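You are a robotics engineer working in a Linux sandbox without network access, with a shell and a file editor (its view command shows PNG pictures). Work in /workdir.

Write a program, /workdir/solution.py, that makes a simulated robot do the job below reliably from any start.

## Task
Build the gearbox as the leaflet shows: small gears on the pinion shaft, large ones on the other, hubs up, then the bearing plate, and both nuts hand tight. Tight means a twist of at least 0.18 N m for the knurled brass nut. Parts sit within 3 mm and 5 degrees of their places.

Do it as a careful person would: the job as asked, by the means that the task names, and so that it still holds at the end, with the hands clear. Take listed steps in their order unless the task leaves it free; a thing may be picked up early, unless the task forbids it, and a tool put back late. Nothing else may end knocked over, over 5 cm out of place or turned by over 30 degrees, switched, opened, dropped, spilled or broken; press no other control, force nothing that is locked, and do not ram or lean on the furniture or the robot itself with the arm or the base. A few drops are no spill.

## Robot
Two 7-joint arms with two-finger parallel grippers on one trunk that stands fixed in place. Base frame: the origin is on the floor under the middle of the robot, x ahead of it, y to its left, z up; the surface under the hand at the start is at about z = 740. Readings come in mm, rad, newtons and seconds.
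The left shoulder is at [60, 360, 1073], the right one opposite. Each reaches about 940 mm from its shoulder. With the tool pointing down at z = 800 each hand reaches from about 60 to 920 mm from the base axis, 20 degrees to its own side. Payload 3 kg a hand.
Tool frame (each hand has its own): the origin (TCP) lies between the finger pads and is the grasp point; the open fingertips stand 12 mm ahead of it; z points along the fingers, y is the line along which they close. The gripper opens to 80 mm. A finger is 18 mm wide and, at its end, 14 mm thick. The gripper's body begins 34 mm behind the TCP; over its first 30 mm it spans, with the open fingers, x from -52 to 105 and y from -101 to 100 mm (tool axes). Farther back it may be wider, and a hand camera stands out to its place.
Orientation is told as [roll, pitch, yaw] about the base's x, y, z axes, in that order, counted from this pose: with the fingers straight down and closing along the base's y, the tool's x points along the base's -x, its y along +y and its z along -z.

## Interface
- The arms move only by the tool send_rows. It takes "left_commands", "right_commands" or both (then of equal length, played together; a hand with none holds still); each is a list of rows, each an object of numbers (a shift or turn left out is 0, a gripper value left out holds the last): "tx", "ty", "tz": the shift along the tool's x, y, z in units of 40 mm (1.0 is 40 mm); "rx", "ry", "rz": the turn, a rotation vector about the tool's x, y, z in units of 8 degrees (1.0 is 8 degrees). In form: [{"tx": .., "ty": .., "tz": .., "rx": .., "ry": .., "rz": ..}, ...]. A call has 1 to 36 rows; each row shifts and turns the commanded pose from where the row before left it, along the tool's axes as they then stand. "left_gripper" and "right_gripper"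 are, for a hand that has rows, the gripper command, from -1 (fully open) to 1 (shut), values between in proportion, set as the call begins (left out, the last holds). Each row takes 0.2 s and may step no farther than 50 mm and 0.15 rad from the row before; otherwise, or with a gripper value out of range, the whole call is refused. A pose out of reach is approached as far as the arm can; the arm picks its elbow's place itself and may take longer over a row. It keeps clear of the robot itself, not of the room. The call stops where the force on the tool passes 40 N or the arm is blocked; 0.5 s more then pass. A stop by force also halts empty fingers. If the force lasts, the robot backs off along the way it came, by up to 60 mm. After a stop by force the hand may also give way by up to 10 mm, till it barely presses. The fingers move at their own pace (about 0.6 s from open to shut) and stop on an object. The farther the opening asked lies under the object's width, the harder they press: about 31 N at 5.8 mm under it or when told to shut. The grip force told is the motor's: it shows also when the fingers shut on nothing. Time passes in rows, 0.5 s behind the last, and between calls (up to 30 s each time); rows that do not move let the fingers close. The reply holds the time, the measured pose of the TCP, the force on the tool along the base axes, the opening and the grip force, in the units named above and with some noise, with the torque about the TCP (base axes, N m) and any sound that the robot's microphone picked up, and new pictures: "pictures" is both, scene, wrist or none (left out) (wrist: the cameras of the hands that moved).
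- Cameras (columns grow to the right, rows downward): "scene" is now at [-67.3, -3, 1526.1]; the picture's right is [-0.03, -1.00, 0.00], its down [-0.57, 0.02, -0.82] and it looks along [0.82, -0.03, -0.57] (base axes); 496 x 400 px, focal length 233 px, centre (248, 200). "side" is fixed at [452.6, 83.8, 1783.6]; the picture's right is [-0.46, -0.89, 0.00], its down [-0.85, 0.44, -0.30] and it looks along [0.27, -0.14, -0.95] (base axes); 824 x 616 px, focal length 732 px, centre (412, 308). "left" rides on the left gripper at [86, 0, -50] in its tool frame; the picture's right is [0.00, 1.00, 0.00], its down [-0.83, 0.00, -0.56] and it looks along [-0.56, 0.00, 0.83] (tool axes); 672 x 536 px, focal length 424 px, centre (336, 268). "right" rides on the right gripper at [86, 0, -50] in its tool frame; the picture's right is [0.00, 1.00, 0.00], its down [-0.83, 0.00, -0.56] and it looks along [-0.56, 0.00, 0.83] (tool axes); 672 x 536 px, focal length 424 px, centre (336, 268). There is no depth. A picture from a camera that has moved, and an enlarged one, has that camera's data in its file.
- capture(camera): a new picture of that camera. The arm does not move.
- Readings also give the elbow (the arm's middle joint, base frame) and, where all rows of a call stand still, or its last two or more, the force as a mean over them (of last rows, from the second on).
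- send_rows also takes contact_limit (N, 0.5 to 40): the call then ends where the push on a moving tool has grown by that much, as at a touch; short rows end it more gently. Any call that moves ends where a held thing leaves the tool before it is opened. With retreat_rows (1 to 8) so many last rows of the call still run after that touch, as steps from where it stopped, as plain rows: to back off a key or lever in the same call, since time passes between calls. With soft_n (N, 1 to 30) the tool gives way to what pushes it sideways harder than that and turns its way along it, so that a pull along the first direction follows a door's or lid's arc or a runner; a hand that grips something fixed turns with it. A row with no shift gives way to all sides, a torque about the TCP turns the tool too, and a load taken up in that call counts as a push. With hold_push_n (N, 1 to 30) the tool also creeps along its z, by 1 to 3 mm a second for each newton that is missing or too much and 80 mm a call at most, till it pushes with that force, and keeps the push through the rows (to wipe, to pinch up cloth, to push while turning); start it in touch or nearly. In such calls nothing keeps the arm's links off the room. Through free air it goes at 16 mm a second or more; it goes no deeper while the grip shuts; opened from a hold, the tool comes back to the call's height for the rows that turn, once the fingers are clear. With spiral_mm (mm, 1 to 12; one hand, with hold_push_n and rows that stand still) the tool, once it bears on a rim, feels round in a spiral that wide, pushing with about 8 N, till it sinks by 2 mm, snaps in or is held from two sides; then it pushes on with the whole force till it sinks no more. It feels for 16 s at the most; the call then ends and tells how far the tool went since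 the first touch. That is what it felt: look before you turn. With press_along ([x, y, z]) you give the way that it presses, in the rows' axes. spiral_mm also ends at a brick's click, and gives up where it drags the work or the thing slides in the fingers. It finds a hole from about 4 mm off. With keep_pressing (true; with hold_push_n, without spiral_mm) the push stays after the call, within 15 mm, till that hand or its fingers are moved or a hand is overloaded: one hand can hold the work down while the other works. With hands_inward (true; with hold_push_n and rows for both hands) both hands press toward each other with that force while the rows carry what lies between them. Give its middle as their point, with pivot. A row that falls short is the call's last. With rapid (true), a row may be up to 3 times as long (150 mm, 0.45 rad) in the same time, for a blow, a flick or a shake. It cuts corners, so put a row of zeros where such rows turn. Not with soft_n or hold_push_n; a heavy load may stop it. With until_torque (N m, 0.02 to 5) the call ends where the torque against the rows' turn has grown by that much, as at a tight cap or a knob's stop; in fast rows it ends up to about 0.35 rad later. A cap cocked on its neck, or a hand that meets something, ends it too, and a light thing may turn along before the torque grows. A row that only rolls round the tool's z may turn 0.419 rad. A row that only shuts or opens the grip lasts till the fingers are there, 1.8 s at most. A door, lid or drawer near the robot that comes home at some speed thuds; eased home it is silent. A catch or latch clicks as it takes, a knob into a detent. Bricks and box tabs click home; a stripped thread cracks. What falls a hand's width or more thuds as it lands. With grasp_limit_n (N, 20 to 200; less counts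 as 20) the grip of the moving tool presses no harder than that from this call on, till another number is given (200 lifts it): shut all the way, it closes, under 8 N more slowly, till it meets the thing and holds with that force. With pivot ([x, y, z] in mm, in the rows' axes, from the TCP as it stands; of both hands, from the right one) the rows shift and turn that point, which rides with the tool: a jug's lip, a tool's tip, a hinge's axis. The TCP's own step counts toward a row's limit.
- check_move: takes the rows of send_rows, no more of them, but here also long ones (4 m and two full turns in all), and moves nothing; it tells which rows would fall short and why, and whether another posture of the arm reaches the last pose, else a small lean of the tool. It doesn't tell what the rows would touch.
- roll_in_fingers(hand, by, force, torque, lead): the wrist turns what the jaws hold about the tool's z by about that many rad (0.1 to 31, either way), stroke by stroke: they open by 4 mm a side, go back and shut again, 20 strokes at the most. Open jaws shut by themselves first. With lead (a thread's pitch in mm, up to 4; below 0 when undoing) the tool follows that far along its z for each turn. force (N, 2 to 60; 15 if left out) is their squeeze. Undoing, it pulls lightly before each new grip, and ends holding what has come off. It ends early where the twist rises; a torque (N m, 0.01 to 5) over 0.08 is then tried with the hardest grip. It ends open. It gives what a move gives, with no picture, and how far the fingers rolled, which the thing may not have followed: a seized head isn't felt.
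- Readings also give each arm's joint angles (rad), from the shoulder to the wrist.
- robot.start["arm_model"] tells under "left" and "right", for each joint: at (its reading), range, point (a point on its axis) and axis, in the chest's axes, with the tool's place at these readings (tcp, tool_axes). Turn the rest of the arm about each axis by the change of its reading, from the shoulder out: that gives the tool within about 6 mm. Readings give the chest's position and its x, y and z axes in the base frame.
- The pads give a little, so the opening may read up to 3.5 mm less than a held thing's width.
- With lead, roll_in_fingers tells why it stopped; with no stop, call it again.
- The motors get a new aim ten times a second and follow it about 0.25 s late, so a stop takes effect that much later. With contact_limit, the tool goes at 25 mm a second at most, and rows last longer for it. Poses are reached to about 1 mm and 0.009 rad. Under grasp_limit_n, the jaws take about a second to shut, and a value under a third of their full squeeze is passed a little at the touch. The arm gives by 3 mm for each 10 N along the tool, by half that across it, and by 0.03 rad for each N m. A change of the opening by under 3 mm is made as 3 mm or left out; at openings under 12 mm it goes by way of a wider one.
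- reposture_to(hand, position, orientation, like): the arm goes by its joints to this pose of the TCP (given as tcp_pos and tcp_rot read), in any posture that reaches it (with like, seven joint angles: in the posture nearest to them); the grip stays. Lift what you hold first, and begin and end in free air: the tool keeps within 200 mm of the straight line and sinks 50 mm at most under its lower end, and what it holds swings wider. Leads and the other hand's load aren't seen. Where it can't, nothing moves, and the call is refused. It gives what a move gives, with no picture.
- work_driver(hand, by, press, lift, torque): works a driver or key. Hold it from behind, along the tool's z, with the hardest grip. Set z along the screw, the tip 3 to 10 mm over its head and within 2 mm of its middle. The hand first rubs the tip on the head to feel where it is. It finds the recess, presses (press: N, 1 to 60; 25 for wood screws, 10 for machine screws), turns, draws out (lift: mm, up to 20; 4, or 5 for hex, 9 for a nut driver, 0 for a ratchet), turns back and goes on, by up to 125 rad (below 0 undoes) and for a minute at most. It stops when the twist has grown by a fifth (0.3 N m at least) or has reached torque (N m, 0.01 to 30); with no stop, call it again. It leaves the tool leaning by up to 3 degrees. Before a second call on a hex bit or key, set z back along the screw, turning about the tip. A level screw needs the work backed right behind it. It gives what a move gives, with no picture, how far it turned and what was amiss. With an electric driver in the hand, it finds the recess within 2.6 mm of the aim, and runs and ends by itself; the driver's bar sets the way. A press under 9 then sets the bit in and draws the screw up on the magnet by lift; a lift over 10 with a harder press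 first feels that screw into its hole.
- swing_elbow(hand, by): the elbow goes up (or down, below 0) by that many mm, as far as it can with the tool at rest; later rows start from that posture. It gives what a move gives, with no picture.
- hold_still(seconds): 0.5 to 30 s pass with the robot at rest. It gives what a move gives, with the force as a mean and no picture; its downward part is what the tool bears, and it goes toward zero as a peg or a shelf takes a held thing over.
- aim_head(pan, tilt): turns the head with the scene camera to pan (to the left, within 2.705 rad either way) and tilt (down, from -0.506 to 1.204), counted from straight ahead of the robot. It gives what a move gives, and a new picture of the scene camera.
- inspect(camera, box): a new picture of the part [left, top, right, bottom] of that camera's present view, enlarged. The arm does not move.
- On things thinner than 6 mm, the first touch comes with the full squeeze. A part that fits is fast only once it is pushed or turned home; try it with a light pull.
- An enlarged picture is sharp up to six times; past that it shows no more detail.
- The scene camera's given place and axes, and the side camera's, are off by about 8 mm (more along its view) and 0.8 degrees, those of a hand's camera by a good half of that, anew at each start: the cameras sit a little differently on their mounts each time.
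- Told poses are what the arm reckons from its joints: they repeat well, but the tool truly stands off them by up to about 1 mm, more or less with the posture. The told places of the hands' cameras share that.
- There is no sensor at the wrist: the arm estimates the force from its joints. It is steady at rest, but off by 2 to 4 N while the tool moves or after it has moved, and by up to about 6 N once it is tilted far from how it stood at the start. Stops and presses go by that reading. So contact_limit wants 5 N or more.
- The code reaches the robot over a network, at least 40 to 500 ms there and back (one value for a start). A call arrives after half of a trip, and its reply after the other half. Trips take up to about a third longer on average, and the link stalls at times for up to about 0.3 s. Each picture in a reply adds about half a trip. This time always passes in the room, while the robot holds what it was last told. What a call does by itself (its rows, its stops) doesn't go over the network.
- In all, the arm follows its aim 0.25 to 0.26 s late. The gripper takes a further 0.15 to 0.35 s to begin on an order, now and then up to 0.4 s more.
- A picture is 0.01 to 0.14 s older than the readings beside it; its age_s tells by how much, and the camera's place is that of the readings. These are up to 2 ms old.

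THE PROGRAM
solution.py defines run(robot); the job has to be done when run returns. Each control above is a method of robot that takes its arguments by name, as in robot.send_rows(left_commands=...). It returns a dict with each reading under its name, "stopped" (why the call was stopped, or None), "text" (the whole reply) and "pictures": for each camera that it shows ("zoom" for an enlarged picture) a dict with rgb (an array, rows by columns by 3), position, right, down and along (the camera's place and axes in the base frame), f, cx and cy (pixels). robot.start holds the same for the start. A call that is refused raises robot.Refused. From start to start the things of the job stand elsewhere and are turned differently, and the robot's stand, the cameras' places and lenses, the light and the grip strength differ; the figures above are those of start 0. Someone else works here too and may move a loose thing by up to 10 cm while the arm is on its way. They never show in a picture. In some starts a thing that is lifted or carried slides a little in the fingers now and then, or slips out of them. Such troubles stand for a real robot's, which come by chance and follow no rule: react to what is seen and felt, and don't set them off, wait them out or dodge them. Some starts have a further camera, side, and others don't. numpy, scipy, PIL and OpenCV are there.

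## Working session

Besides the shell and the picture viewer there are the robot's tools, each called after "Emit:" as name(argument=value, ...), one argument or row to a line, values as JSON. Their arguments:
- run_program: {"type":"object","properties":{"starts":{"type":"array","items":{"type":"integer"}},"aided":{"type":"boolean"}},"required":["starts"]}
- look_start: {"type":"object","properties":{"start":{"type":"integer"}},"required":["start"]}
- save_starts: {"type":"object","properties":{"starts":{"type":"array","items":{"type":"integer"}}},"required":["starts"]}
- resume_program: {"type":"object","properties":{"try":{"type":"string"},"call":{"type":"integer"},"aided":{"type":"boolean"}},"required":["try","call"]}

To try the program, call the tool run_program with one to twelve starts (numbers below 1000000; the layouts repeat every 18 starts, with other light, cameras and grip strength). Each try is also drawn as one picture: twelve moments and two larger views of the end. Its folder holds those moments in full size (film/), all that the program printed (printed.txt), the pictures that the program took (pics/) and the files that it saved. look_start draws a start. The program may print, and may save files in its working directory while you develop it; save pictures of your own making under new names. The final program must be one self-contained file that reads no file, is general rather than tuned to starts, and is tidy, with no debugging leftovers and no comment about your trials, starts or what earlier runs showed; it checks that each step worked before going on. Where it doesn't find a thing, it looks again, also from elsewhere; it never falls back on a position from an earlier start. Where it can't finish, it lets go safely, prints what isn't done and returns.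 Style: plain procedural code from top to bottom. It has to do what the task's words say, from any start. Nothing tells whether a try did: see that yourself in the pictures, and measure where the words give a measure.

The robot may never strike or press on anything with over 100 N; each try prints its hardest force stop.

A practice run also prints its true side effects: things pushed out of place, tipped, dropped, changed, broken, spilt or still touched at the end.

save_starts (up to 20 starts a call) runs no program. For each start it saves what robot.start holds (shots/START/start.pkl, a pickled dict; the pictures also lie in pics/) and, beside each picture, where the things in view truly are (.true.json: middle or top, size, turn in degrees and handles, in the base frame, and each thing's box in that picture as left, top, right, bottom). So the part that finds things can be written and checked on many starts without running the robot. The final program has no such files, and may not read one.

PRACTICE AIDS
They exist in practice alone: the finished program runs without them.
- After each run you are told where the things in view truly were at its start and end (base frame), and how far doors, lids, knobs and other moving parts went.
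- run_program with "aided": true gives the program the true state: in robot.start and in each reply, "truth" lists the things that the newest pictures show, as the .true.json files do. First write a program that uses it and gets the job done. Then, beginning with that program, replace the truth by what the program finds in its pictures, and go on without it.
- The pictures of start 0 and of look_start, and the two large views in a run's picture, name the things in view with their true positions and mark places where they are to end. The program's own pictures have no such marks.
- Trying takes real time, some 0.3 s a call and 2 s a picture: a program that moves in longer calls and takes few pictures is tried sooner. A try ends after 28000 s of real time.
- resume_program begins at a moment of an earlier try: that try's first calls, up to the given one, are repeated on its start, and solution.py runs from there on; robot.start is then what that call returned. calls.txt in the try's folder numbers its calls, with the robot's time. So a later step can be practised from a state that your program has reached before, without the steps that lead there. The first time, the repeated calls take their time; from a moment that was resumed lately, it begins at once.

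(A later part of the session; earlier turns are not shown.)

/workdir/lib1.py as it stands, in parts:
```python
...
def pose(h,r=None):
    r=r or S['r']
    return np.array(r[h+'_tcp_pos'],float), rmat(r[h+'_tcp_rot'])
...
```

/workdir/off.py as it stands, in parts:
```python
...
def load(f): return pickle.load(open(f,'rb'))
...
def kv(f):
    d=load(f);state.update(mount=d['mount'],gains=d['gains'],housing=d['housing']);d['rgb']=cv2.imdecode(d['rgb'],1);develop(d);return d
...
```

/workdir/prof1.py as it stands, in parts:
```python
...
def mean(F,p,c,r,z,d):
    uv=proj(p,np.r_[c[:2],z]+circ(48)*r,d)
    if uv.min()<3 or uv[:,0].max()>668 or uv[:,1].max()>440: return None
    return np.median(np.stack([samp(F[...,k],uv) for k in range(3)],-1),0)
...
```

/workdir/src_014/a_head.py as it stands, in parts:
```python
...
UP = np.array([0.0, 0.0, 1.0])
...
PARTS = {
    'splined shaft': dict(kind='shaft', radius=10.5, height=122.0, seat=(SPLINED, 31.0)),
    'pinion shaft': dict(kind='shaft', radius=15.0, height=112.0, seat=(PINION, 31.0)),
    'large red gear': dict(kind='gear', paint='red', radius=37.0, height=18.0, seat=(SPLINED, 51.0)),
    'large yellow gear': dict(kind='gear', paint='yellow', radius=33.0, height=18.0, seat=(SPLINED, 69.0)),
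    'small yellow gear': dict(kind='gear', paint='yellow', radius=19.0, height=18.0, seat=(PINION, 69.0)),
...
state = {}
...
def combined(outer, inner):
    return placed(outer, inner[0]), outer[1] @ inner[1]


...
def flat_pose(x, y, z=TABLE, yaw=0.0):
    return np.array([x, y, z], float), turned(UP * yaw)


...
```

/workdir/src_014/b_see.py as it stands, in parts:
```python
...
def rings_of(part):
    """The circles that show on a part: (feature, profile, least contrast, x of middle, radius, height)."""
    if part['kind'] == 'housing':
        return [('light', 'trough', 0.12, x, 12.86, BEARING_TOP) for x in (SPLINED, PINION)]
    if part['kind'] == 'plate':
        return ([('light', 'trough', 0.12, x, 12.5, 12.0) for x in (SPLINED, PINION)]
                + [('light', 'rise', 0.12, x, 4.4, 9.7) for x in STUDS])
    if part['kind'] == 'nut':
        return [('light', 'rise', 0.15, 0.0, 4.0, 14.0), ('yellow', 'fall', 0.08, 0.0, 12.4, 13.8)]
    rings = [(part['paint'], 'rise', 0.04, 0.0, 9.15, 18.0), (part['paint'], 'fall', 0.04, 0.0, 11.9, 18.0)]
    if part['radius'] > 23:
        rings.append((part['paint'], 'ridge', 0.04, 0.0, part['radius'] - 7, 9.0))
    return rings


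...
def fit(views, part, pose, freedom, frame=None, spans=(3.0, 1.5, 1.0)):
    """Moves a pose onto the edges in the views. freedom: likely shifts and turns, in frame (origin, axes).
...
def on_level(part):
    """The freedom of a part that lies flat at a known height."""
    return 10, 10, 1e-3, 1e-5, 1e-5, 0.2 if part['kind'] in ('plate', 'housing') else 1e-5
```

View /workdir/pics/a.png

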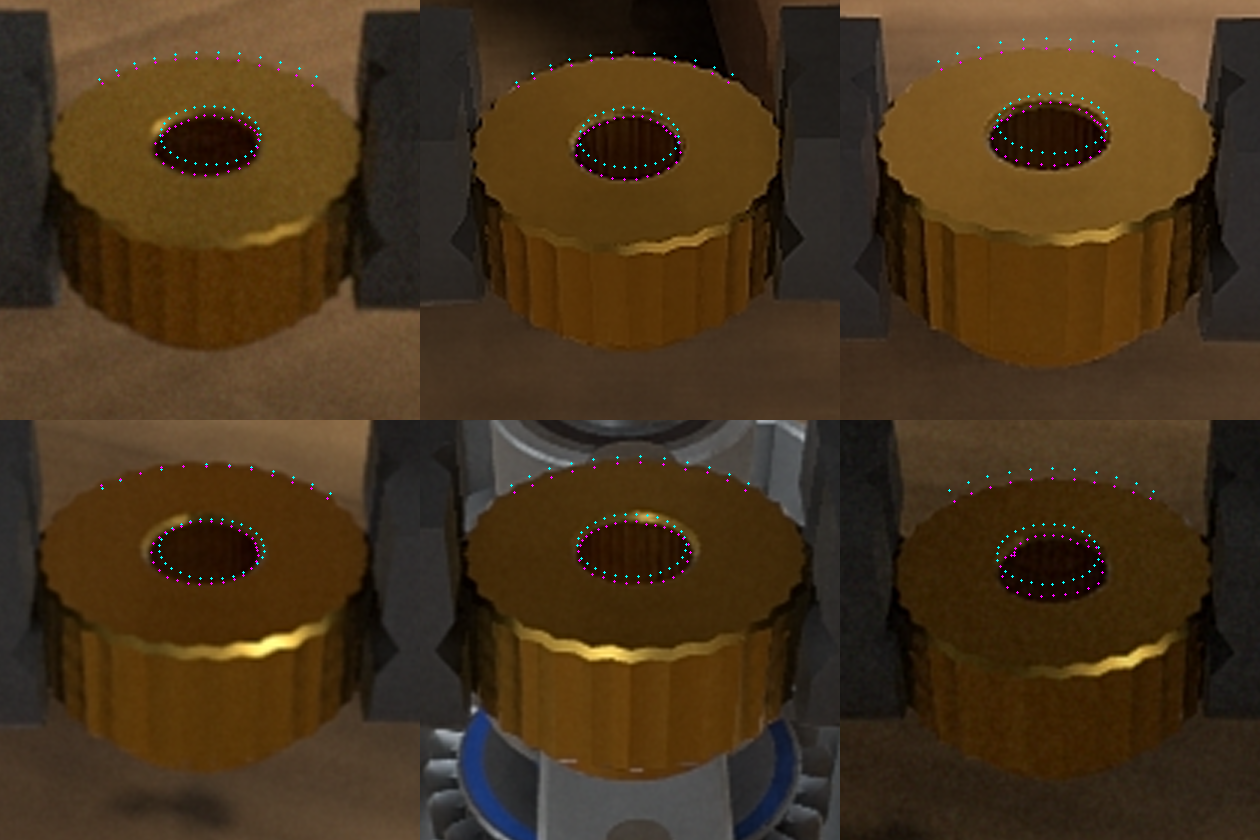

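```bash
cd /workdir; sed -i "s/return \[('light', 'rise', 0.15, 0.0, 4.0, 14.0), ('yellow', 'fall', 0.08, 0.0, 12.4, 13.8)\]/return [('light', 'rise', 0.15, 0.0, 4.1, 13.4), ('yellow', 'fall', 0.08, 0.0, 12.4, 13.7)]/" src/b_see.py
cat > t11.py <<'E'
from off import *
E={'nut':[],'gear':[]}
for f in sorted(glob.glob('runs/014*/v*_hold.pkl')):
    d=load(f); name,hold=d['held'][d['hand']]; part=PARTS[name]
    if part['kind'] not in E: continue
    v=kv(f); pose=combined(v['tool'],hold)
    T=[t for t in v['truth'] if np.linalg.norm(np.array(t['centre'])-pose[0])<18][0]
    p0=(np.array(T['centre'])-part['height']/2*UP,np.eye(3))
    p,ag=fit([v],part,p0,on_level(part))
    E[part['kind']].append([*((p[0]-p0[0])@v['tool'][1])[:2],ag])
for k,e in E.items(): e=np.array(e);print(k,e.mean(0).round(2),e.std(0).round(2),e[:,2].min())
E
python t11.py
cat > t12.py <<'E'
from off import *
import re
for f in sorted(glob.glob('runs/014*/v*_seated.pkl')):
    v=kv(f); name=v['fitted'][-1]; part=PARTS[name]
    if part['kind']=='shaft': continue
    out=[]
    nxt=list(PARTS)[list(PARTS).index(name)+1:][:1]
    for nm in [name]+nxt:
        part=PARTS[nm]
        seat=combined(state['housing'],flat_pose(part['seat'][0],0,part['seat'][1]))
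        R=[fit([v],part,(seat[0]+h*UP,seat[1]),(.5,.5,2,.02,.02,1e-5),spans=(1.5,1.0)) for h in range(0,40,3)]
        R=[(round(a,2),round(p[0][2]-seat[0][2],1)) for p,a in R]
        at=max([r for r in R if abs(r[1])<2.5],default=(0,0)); off=max([r for r in R if abs(r[1])>=2.5],default=(0,0))
        out.append((nm,at,off))
    print(f.split('/')[1][9:],*[f'{n[:12]:12s} {a[0]:.2f}@{a[1]:+.1f} other {o[0]:.2f}@{o[1]:+.1f} |' for n,a,o in out])
E
python t12.py | sort -k2,3 -s | cut -c1-100
```

```text
nut [-0.05  0.18  0.93] [0.89 0.54 0.08] 0.7073170731707317
gear [0.22 0.09 0.97] [0.71 0.48 0.07] 0.5121951219512195
2 bearing plat 0.60@+0.4 other 0.19@+26.5 | first nut    0.00@+0.0 other 0.00@+39.0 |
3 bearing plat 0.53@+0.5 other 0.24@+14.2 | first nut    0.33@+0.1 other 0.00@+39.0 |
4 bearing plat 0.56@+0.6 other 0.20@+38.3 | first nut    0.00@+0.0 other 0.00@+39.0 |
5 bearing plat 0.57@+0.9 other 0.15@+14.6 | first nut    0.27@-0.1 other 0.00@+39.0 |
6 bearing plat 0.53@+0.7 other 0.20@+39.9 | first nut    0.00@+0.0 other 0.00@+39.0 |
7 bearing plat 0.54@+0.7 other 0.19@+5.5 | first nut    0.24@-0.3 other 0.00@+39.0 |
8 bearing plat 0.57@+1.2 other 0.16@+12.8 | first nut    0.00@+0.0 other 0.00@+39.0 |
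2 first nut    0.71@-0.2 other 0.19@+38.6 | second nut   0.00@+0.0 other 0.00@+39.0 |
3 first nut    0.62@-0.1 other 0.26@+38.3 | second nut   0.00@+0.0 other 0.00@+39.0 |
4 first nut    0.63@-0.4 other 0.25@+6.0 | second nut   0.00@+0.0 other 0.00@+39.0 |
6 first nut    0.62@-0.2 other 0.21@+6.2 | second nut   0.00@+0.0 other 0.00@+39.0 |
7 first nut    0.19@-0.2 other 0.25@+19.0 | second nut   0.00@+0.0 other 0.00@+39.0 |
8 first nut    0.75@+0.8 other 0.19@+6.8 | second nut   0.00@+0.0 other 0.00@+39.0 |
1 large blue g 0.76@+0.3 other 0.24@+2.6 | small blue g 0.00@+0.0 other 0.00@+39.0 |
2 large blue g 0.81@-0.1 other 0.14@+3.2 | small blue g 0.00@+0.0 other 0.00@+39.0 |
3 large blue g 0.79@+0.1 other 0.22@+3.0 | small blue g 0.00@+0.0 other 0.00@+39.0 |
4 large blue g 0.79@-0.0 other 0.19@+3.1 | small blue g 0.00@+0.0 other 0.00@+39.0 |
5 large blue g 0.78@+0.4 other 0.25@+2.5 | small blue g 0.00@+0.0 other 0.00@+39.0 |
6 large blue g 0.80@+0.3 other 0.16@+3.1 | small blue g 0.00@+0.0 other 0.00@+39.0 |
7 large blue g 0.80@+0.1 other 0.23@+2.9 | small blue g 0.00@+0.0 other 0.00@+39.0 |
8 large blue g 0.80@+0.8 other 0.12@+6.3 | small blue g 0.00@+0.0 other 0.00@+39.0 |
1 large green  0.80@+0.1 other 0.07@+6.6 | small green  0.00@+0.0 other 0.00@+39.0 |
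2 large green  0.82@+0.0 other 0.08@+16.9 | small green  0.00@+0.0 other 0.00@+39.0 |
3 large green  0.81@+0.2 other 0.11@+6.1 | small green  0.00@+0.0 other 0.00@+39.0 |
4 large green  0.82@+0.0 other 0.08@+9.7 | small green  0.00@+0.0 other 0.00@+39.0 |
5 large green  0.82@+0.2 other 0.12@+5.7 | small green  0.00@+0.0 other 0.00@+39.0 |
6 large green  0.82@+0.1 other 0.13@+5.9 | small green  0.00@+0.0 other 0.00@+39.0 |
7 large green  0.81@+0.0 other 0.09@+6.9 | small green  0.00@+0.0 other 0.00@+39.0 |
8 large green  0.81@+0.7 other 0.12@+6.0 | small green  0.00@+0.0 other 0.00@+39.0 |
1 large red ge 0.82@+0.8 other 0.30@+3.5 | large yellow 0.00@+0.0 other 0.00@+39.0 |
2 large red ge 0.82@-0.1 other 0.27@+3.0 | large yellow 0.00@+0.0 other 0.00@+39.0 |
3 large red ge 0.82@+0.6 other 0.28@+3.8 | large yellow 0.00@+0.0 other 0.00@+39.0 |
4 large red ge 0.82@+0.3 other 0.20@+4.3 | large yellow 0.00@+0.0 other 0.00@+39.0 |
5 large red ge 0.82@+0.3 other 0.26@+3.5 | large yellow 0.00@+0.0 other 0.00@+39.0 |
6 large red ge 0.82@+0.5 other 0.26@+3.7 | large yellow 0.00@+0.0 other 0.00@+39.0 |
7 large red ge 0.82@+0.5 other 0.18@+4.8 | large yellow 0.00@+0.0 other 0.00@+39.0 |
8 large red ge 0.80@+1.1 other 0.35@+3.1 | large yellow 0.00@+0.0 other 0.00@+39.0 |
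1 large yellow 0.75@+0.4 other 0.09@+12.9 | small yellow 0.00@+0.0 other 0.00@+39.0 |
2 large yellow 0.80@-0.3 other 0.09@+10.9 | small yellow 0.00@+0.0 other 0.00@+39.0 |
3 large yellow 0.79@+0.4 other 0.09@+11.7 | small yellow 0.00@+0.0 other 0.00@+39.0 |
4 large yellow 0.79@+0.1 other 0.09@+10.5 | small yellow 0.00@+0.0 other 0.00@+39.0 |
5 large yellow 0.74@+0.4 other 0.10@+12.1 | small yellow 0.00@+0.0 other 0.00@+39.0 |
6 large yellow 0.79@+0.2 other 0.09@+12.1 | small yellow 0.00@+0.0 other 0.00@+39.0 |
7 large yellow 0.79@+0.3 other 0.12@+12.2 | small yellow 0.00@+0.0 other 0.00@+39.0 |
8 large yellow 0.80@+0.5 other 0.09@+12.7 | small yellow 0.00@+0.0 other 0.00@+39.0 |
2 second nut   0.73@-0.2 other 0.29@+35.7 |
3 second nut   0.54@+0.1 other 0.21@+6.1 |
7 second nut   0.62@-0.3 other 0.38@+33.5 |
1 small blue g 0.77@+0.7 other 0.19@+3.3 | bearing plat 0.17@+0.5 other 0.26@+13.8 |
2 small blue g 0.81@+0.7 other 0.20@+3.4 | bearing plat 0.09@+0.2 other 0.26@+14.8 |
3 small blue g 0.80@+0.8 other 0.27@+2.6 | bearing plat 0.19@-0.4 other 0.26@+11.1 |
4 small blue g 0.81@+0.3 other 0.13@+10.0 | bearing plat 0.12@+2.1 other 0.19@+40.4 |
5 small blue g 0.81@+0.4 other 0.15@+6.5 | bearing plat 0.11@-1.0 other 0.21@+14.1 |
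6 small blue g 0.80@+0.2 other 0.15@+9.9 | bearing plat 0.09@-0.6 other 0.15@+39.8 |
7 small blue g 0.82@+0.4 other 0.21@+3.0 | bearing plat 0.18@+0.1 other 0.23@+12.1 |
8 small blue g 0.80@+0.9 other 0.23@+2.7 | bearing plat 0.14@-0.5 other 0.16@+23.5 |
1 small green  0.63@-0.1 other 0.19@+3.0 | large blue g 0.00@+0.0 other 0.00@+39.0 |
2 small green  0.76@+0.1 other 0.09@+10.0 | large blue g 0.00@+0.0 other 0.00@+39.0 |
3 small green  0.67@+0.8 other 0.03@+8.0 | large blue g 0.00@+0.0 other 0.00@+39.0 |
4 small green  0.68@-0.5 other 0.14@+3.0 | large blue g 0.00@+0.0 other 0.00@+39.0 |
5 small green  0.67@-0.1 other 0.06@+8.0 | large blue g 0.00@+0.0 other 0.00@+39.0 |
6 small green  0.74@-0.8 other 0.13@+3.1 | large blue g 0.00@+0.0 other 0.00@+39.0 |
7 small green  0.72@-0.3 other 0.05@+9.8 | large blue g 0.00@+0.0 other 0.00@+39.0 |
8 small green  0.72@+0.3 other 0.06@+10.2 | large blue g 0.00@+0.0 other 0.00@+39.0 |
1 small yellow 0.62@+0.3 other 0.08@+8.7 | large green  0.00@+0.0 other 0.00@+39.0 |
2 small yellow 0.74@+0.5 other 0.12@+5.7 | large green  0.00@+0.0 other 0.00@+39.0 |
3 small yellow 0.72@-0.0 other 0.06@+11.3 | large green  0.00@+0.0 other 0.00@+39.0 |
4 small yellow 0.59@+0.1 other 0.04@+8.4 | large green  0.00@+0.0 other 0.00@+39.0 |
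5 small yellow 0.60@+0.5 other 0.04@+7.8 | large green  0.00@+0.0 other 0.00@+39.0 |
6 small yellow 0.71@+0.0 other 0.13@+5.5 | large green  0.00@+0.0 other 0.00@+39.0 |
7 small yellow 0.68@-0.4 other 0.27@+3.0 | large green  0.00@+0.0 other 0.00@+39.0 |
8 small yellow 0.73@+0.4 other 0.10@+6.3 | large green  0.00@+0.0 other 0.00@+39.0 |
```

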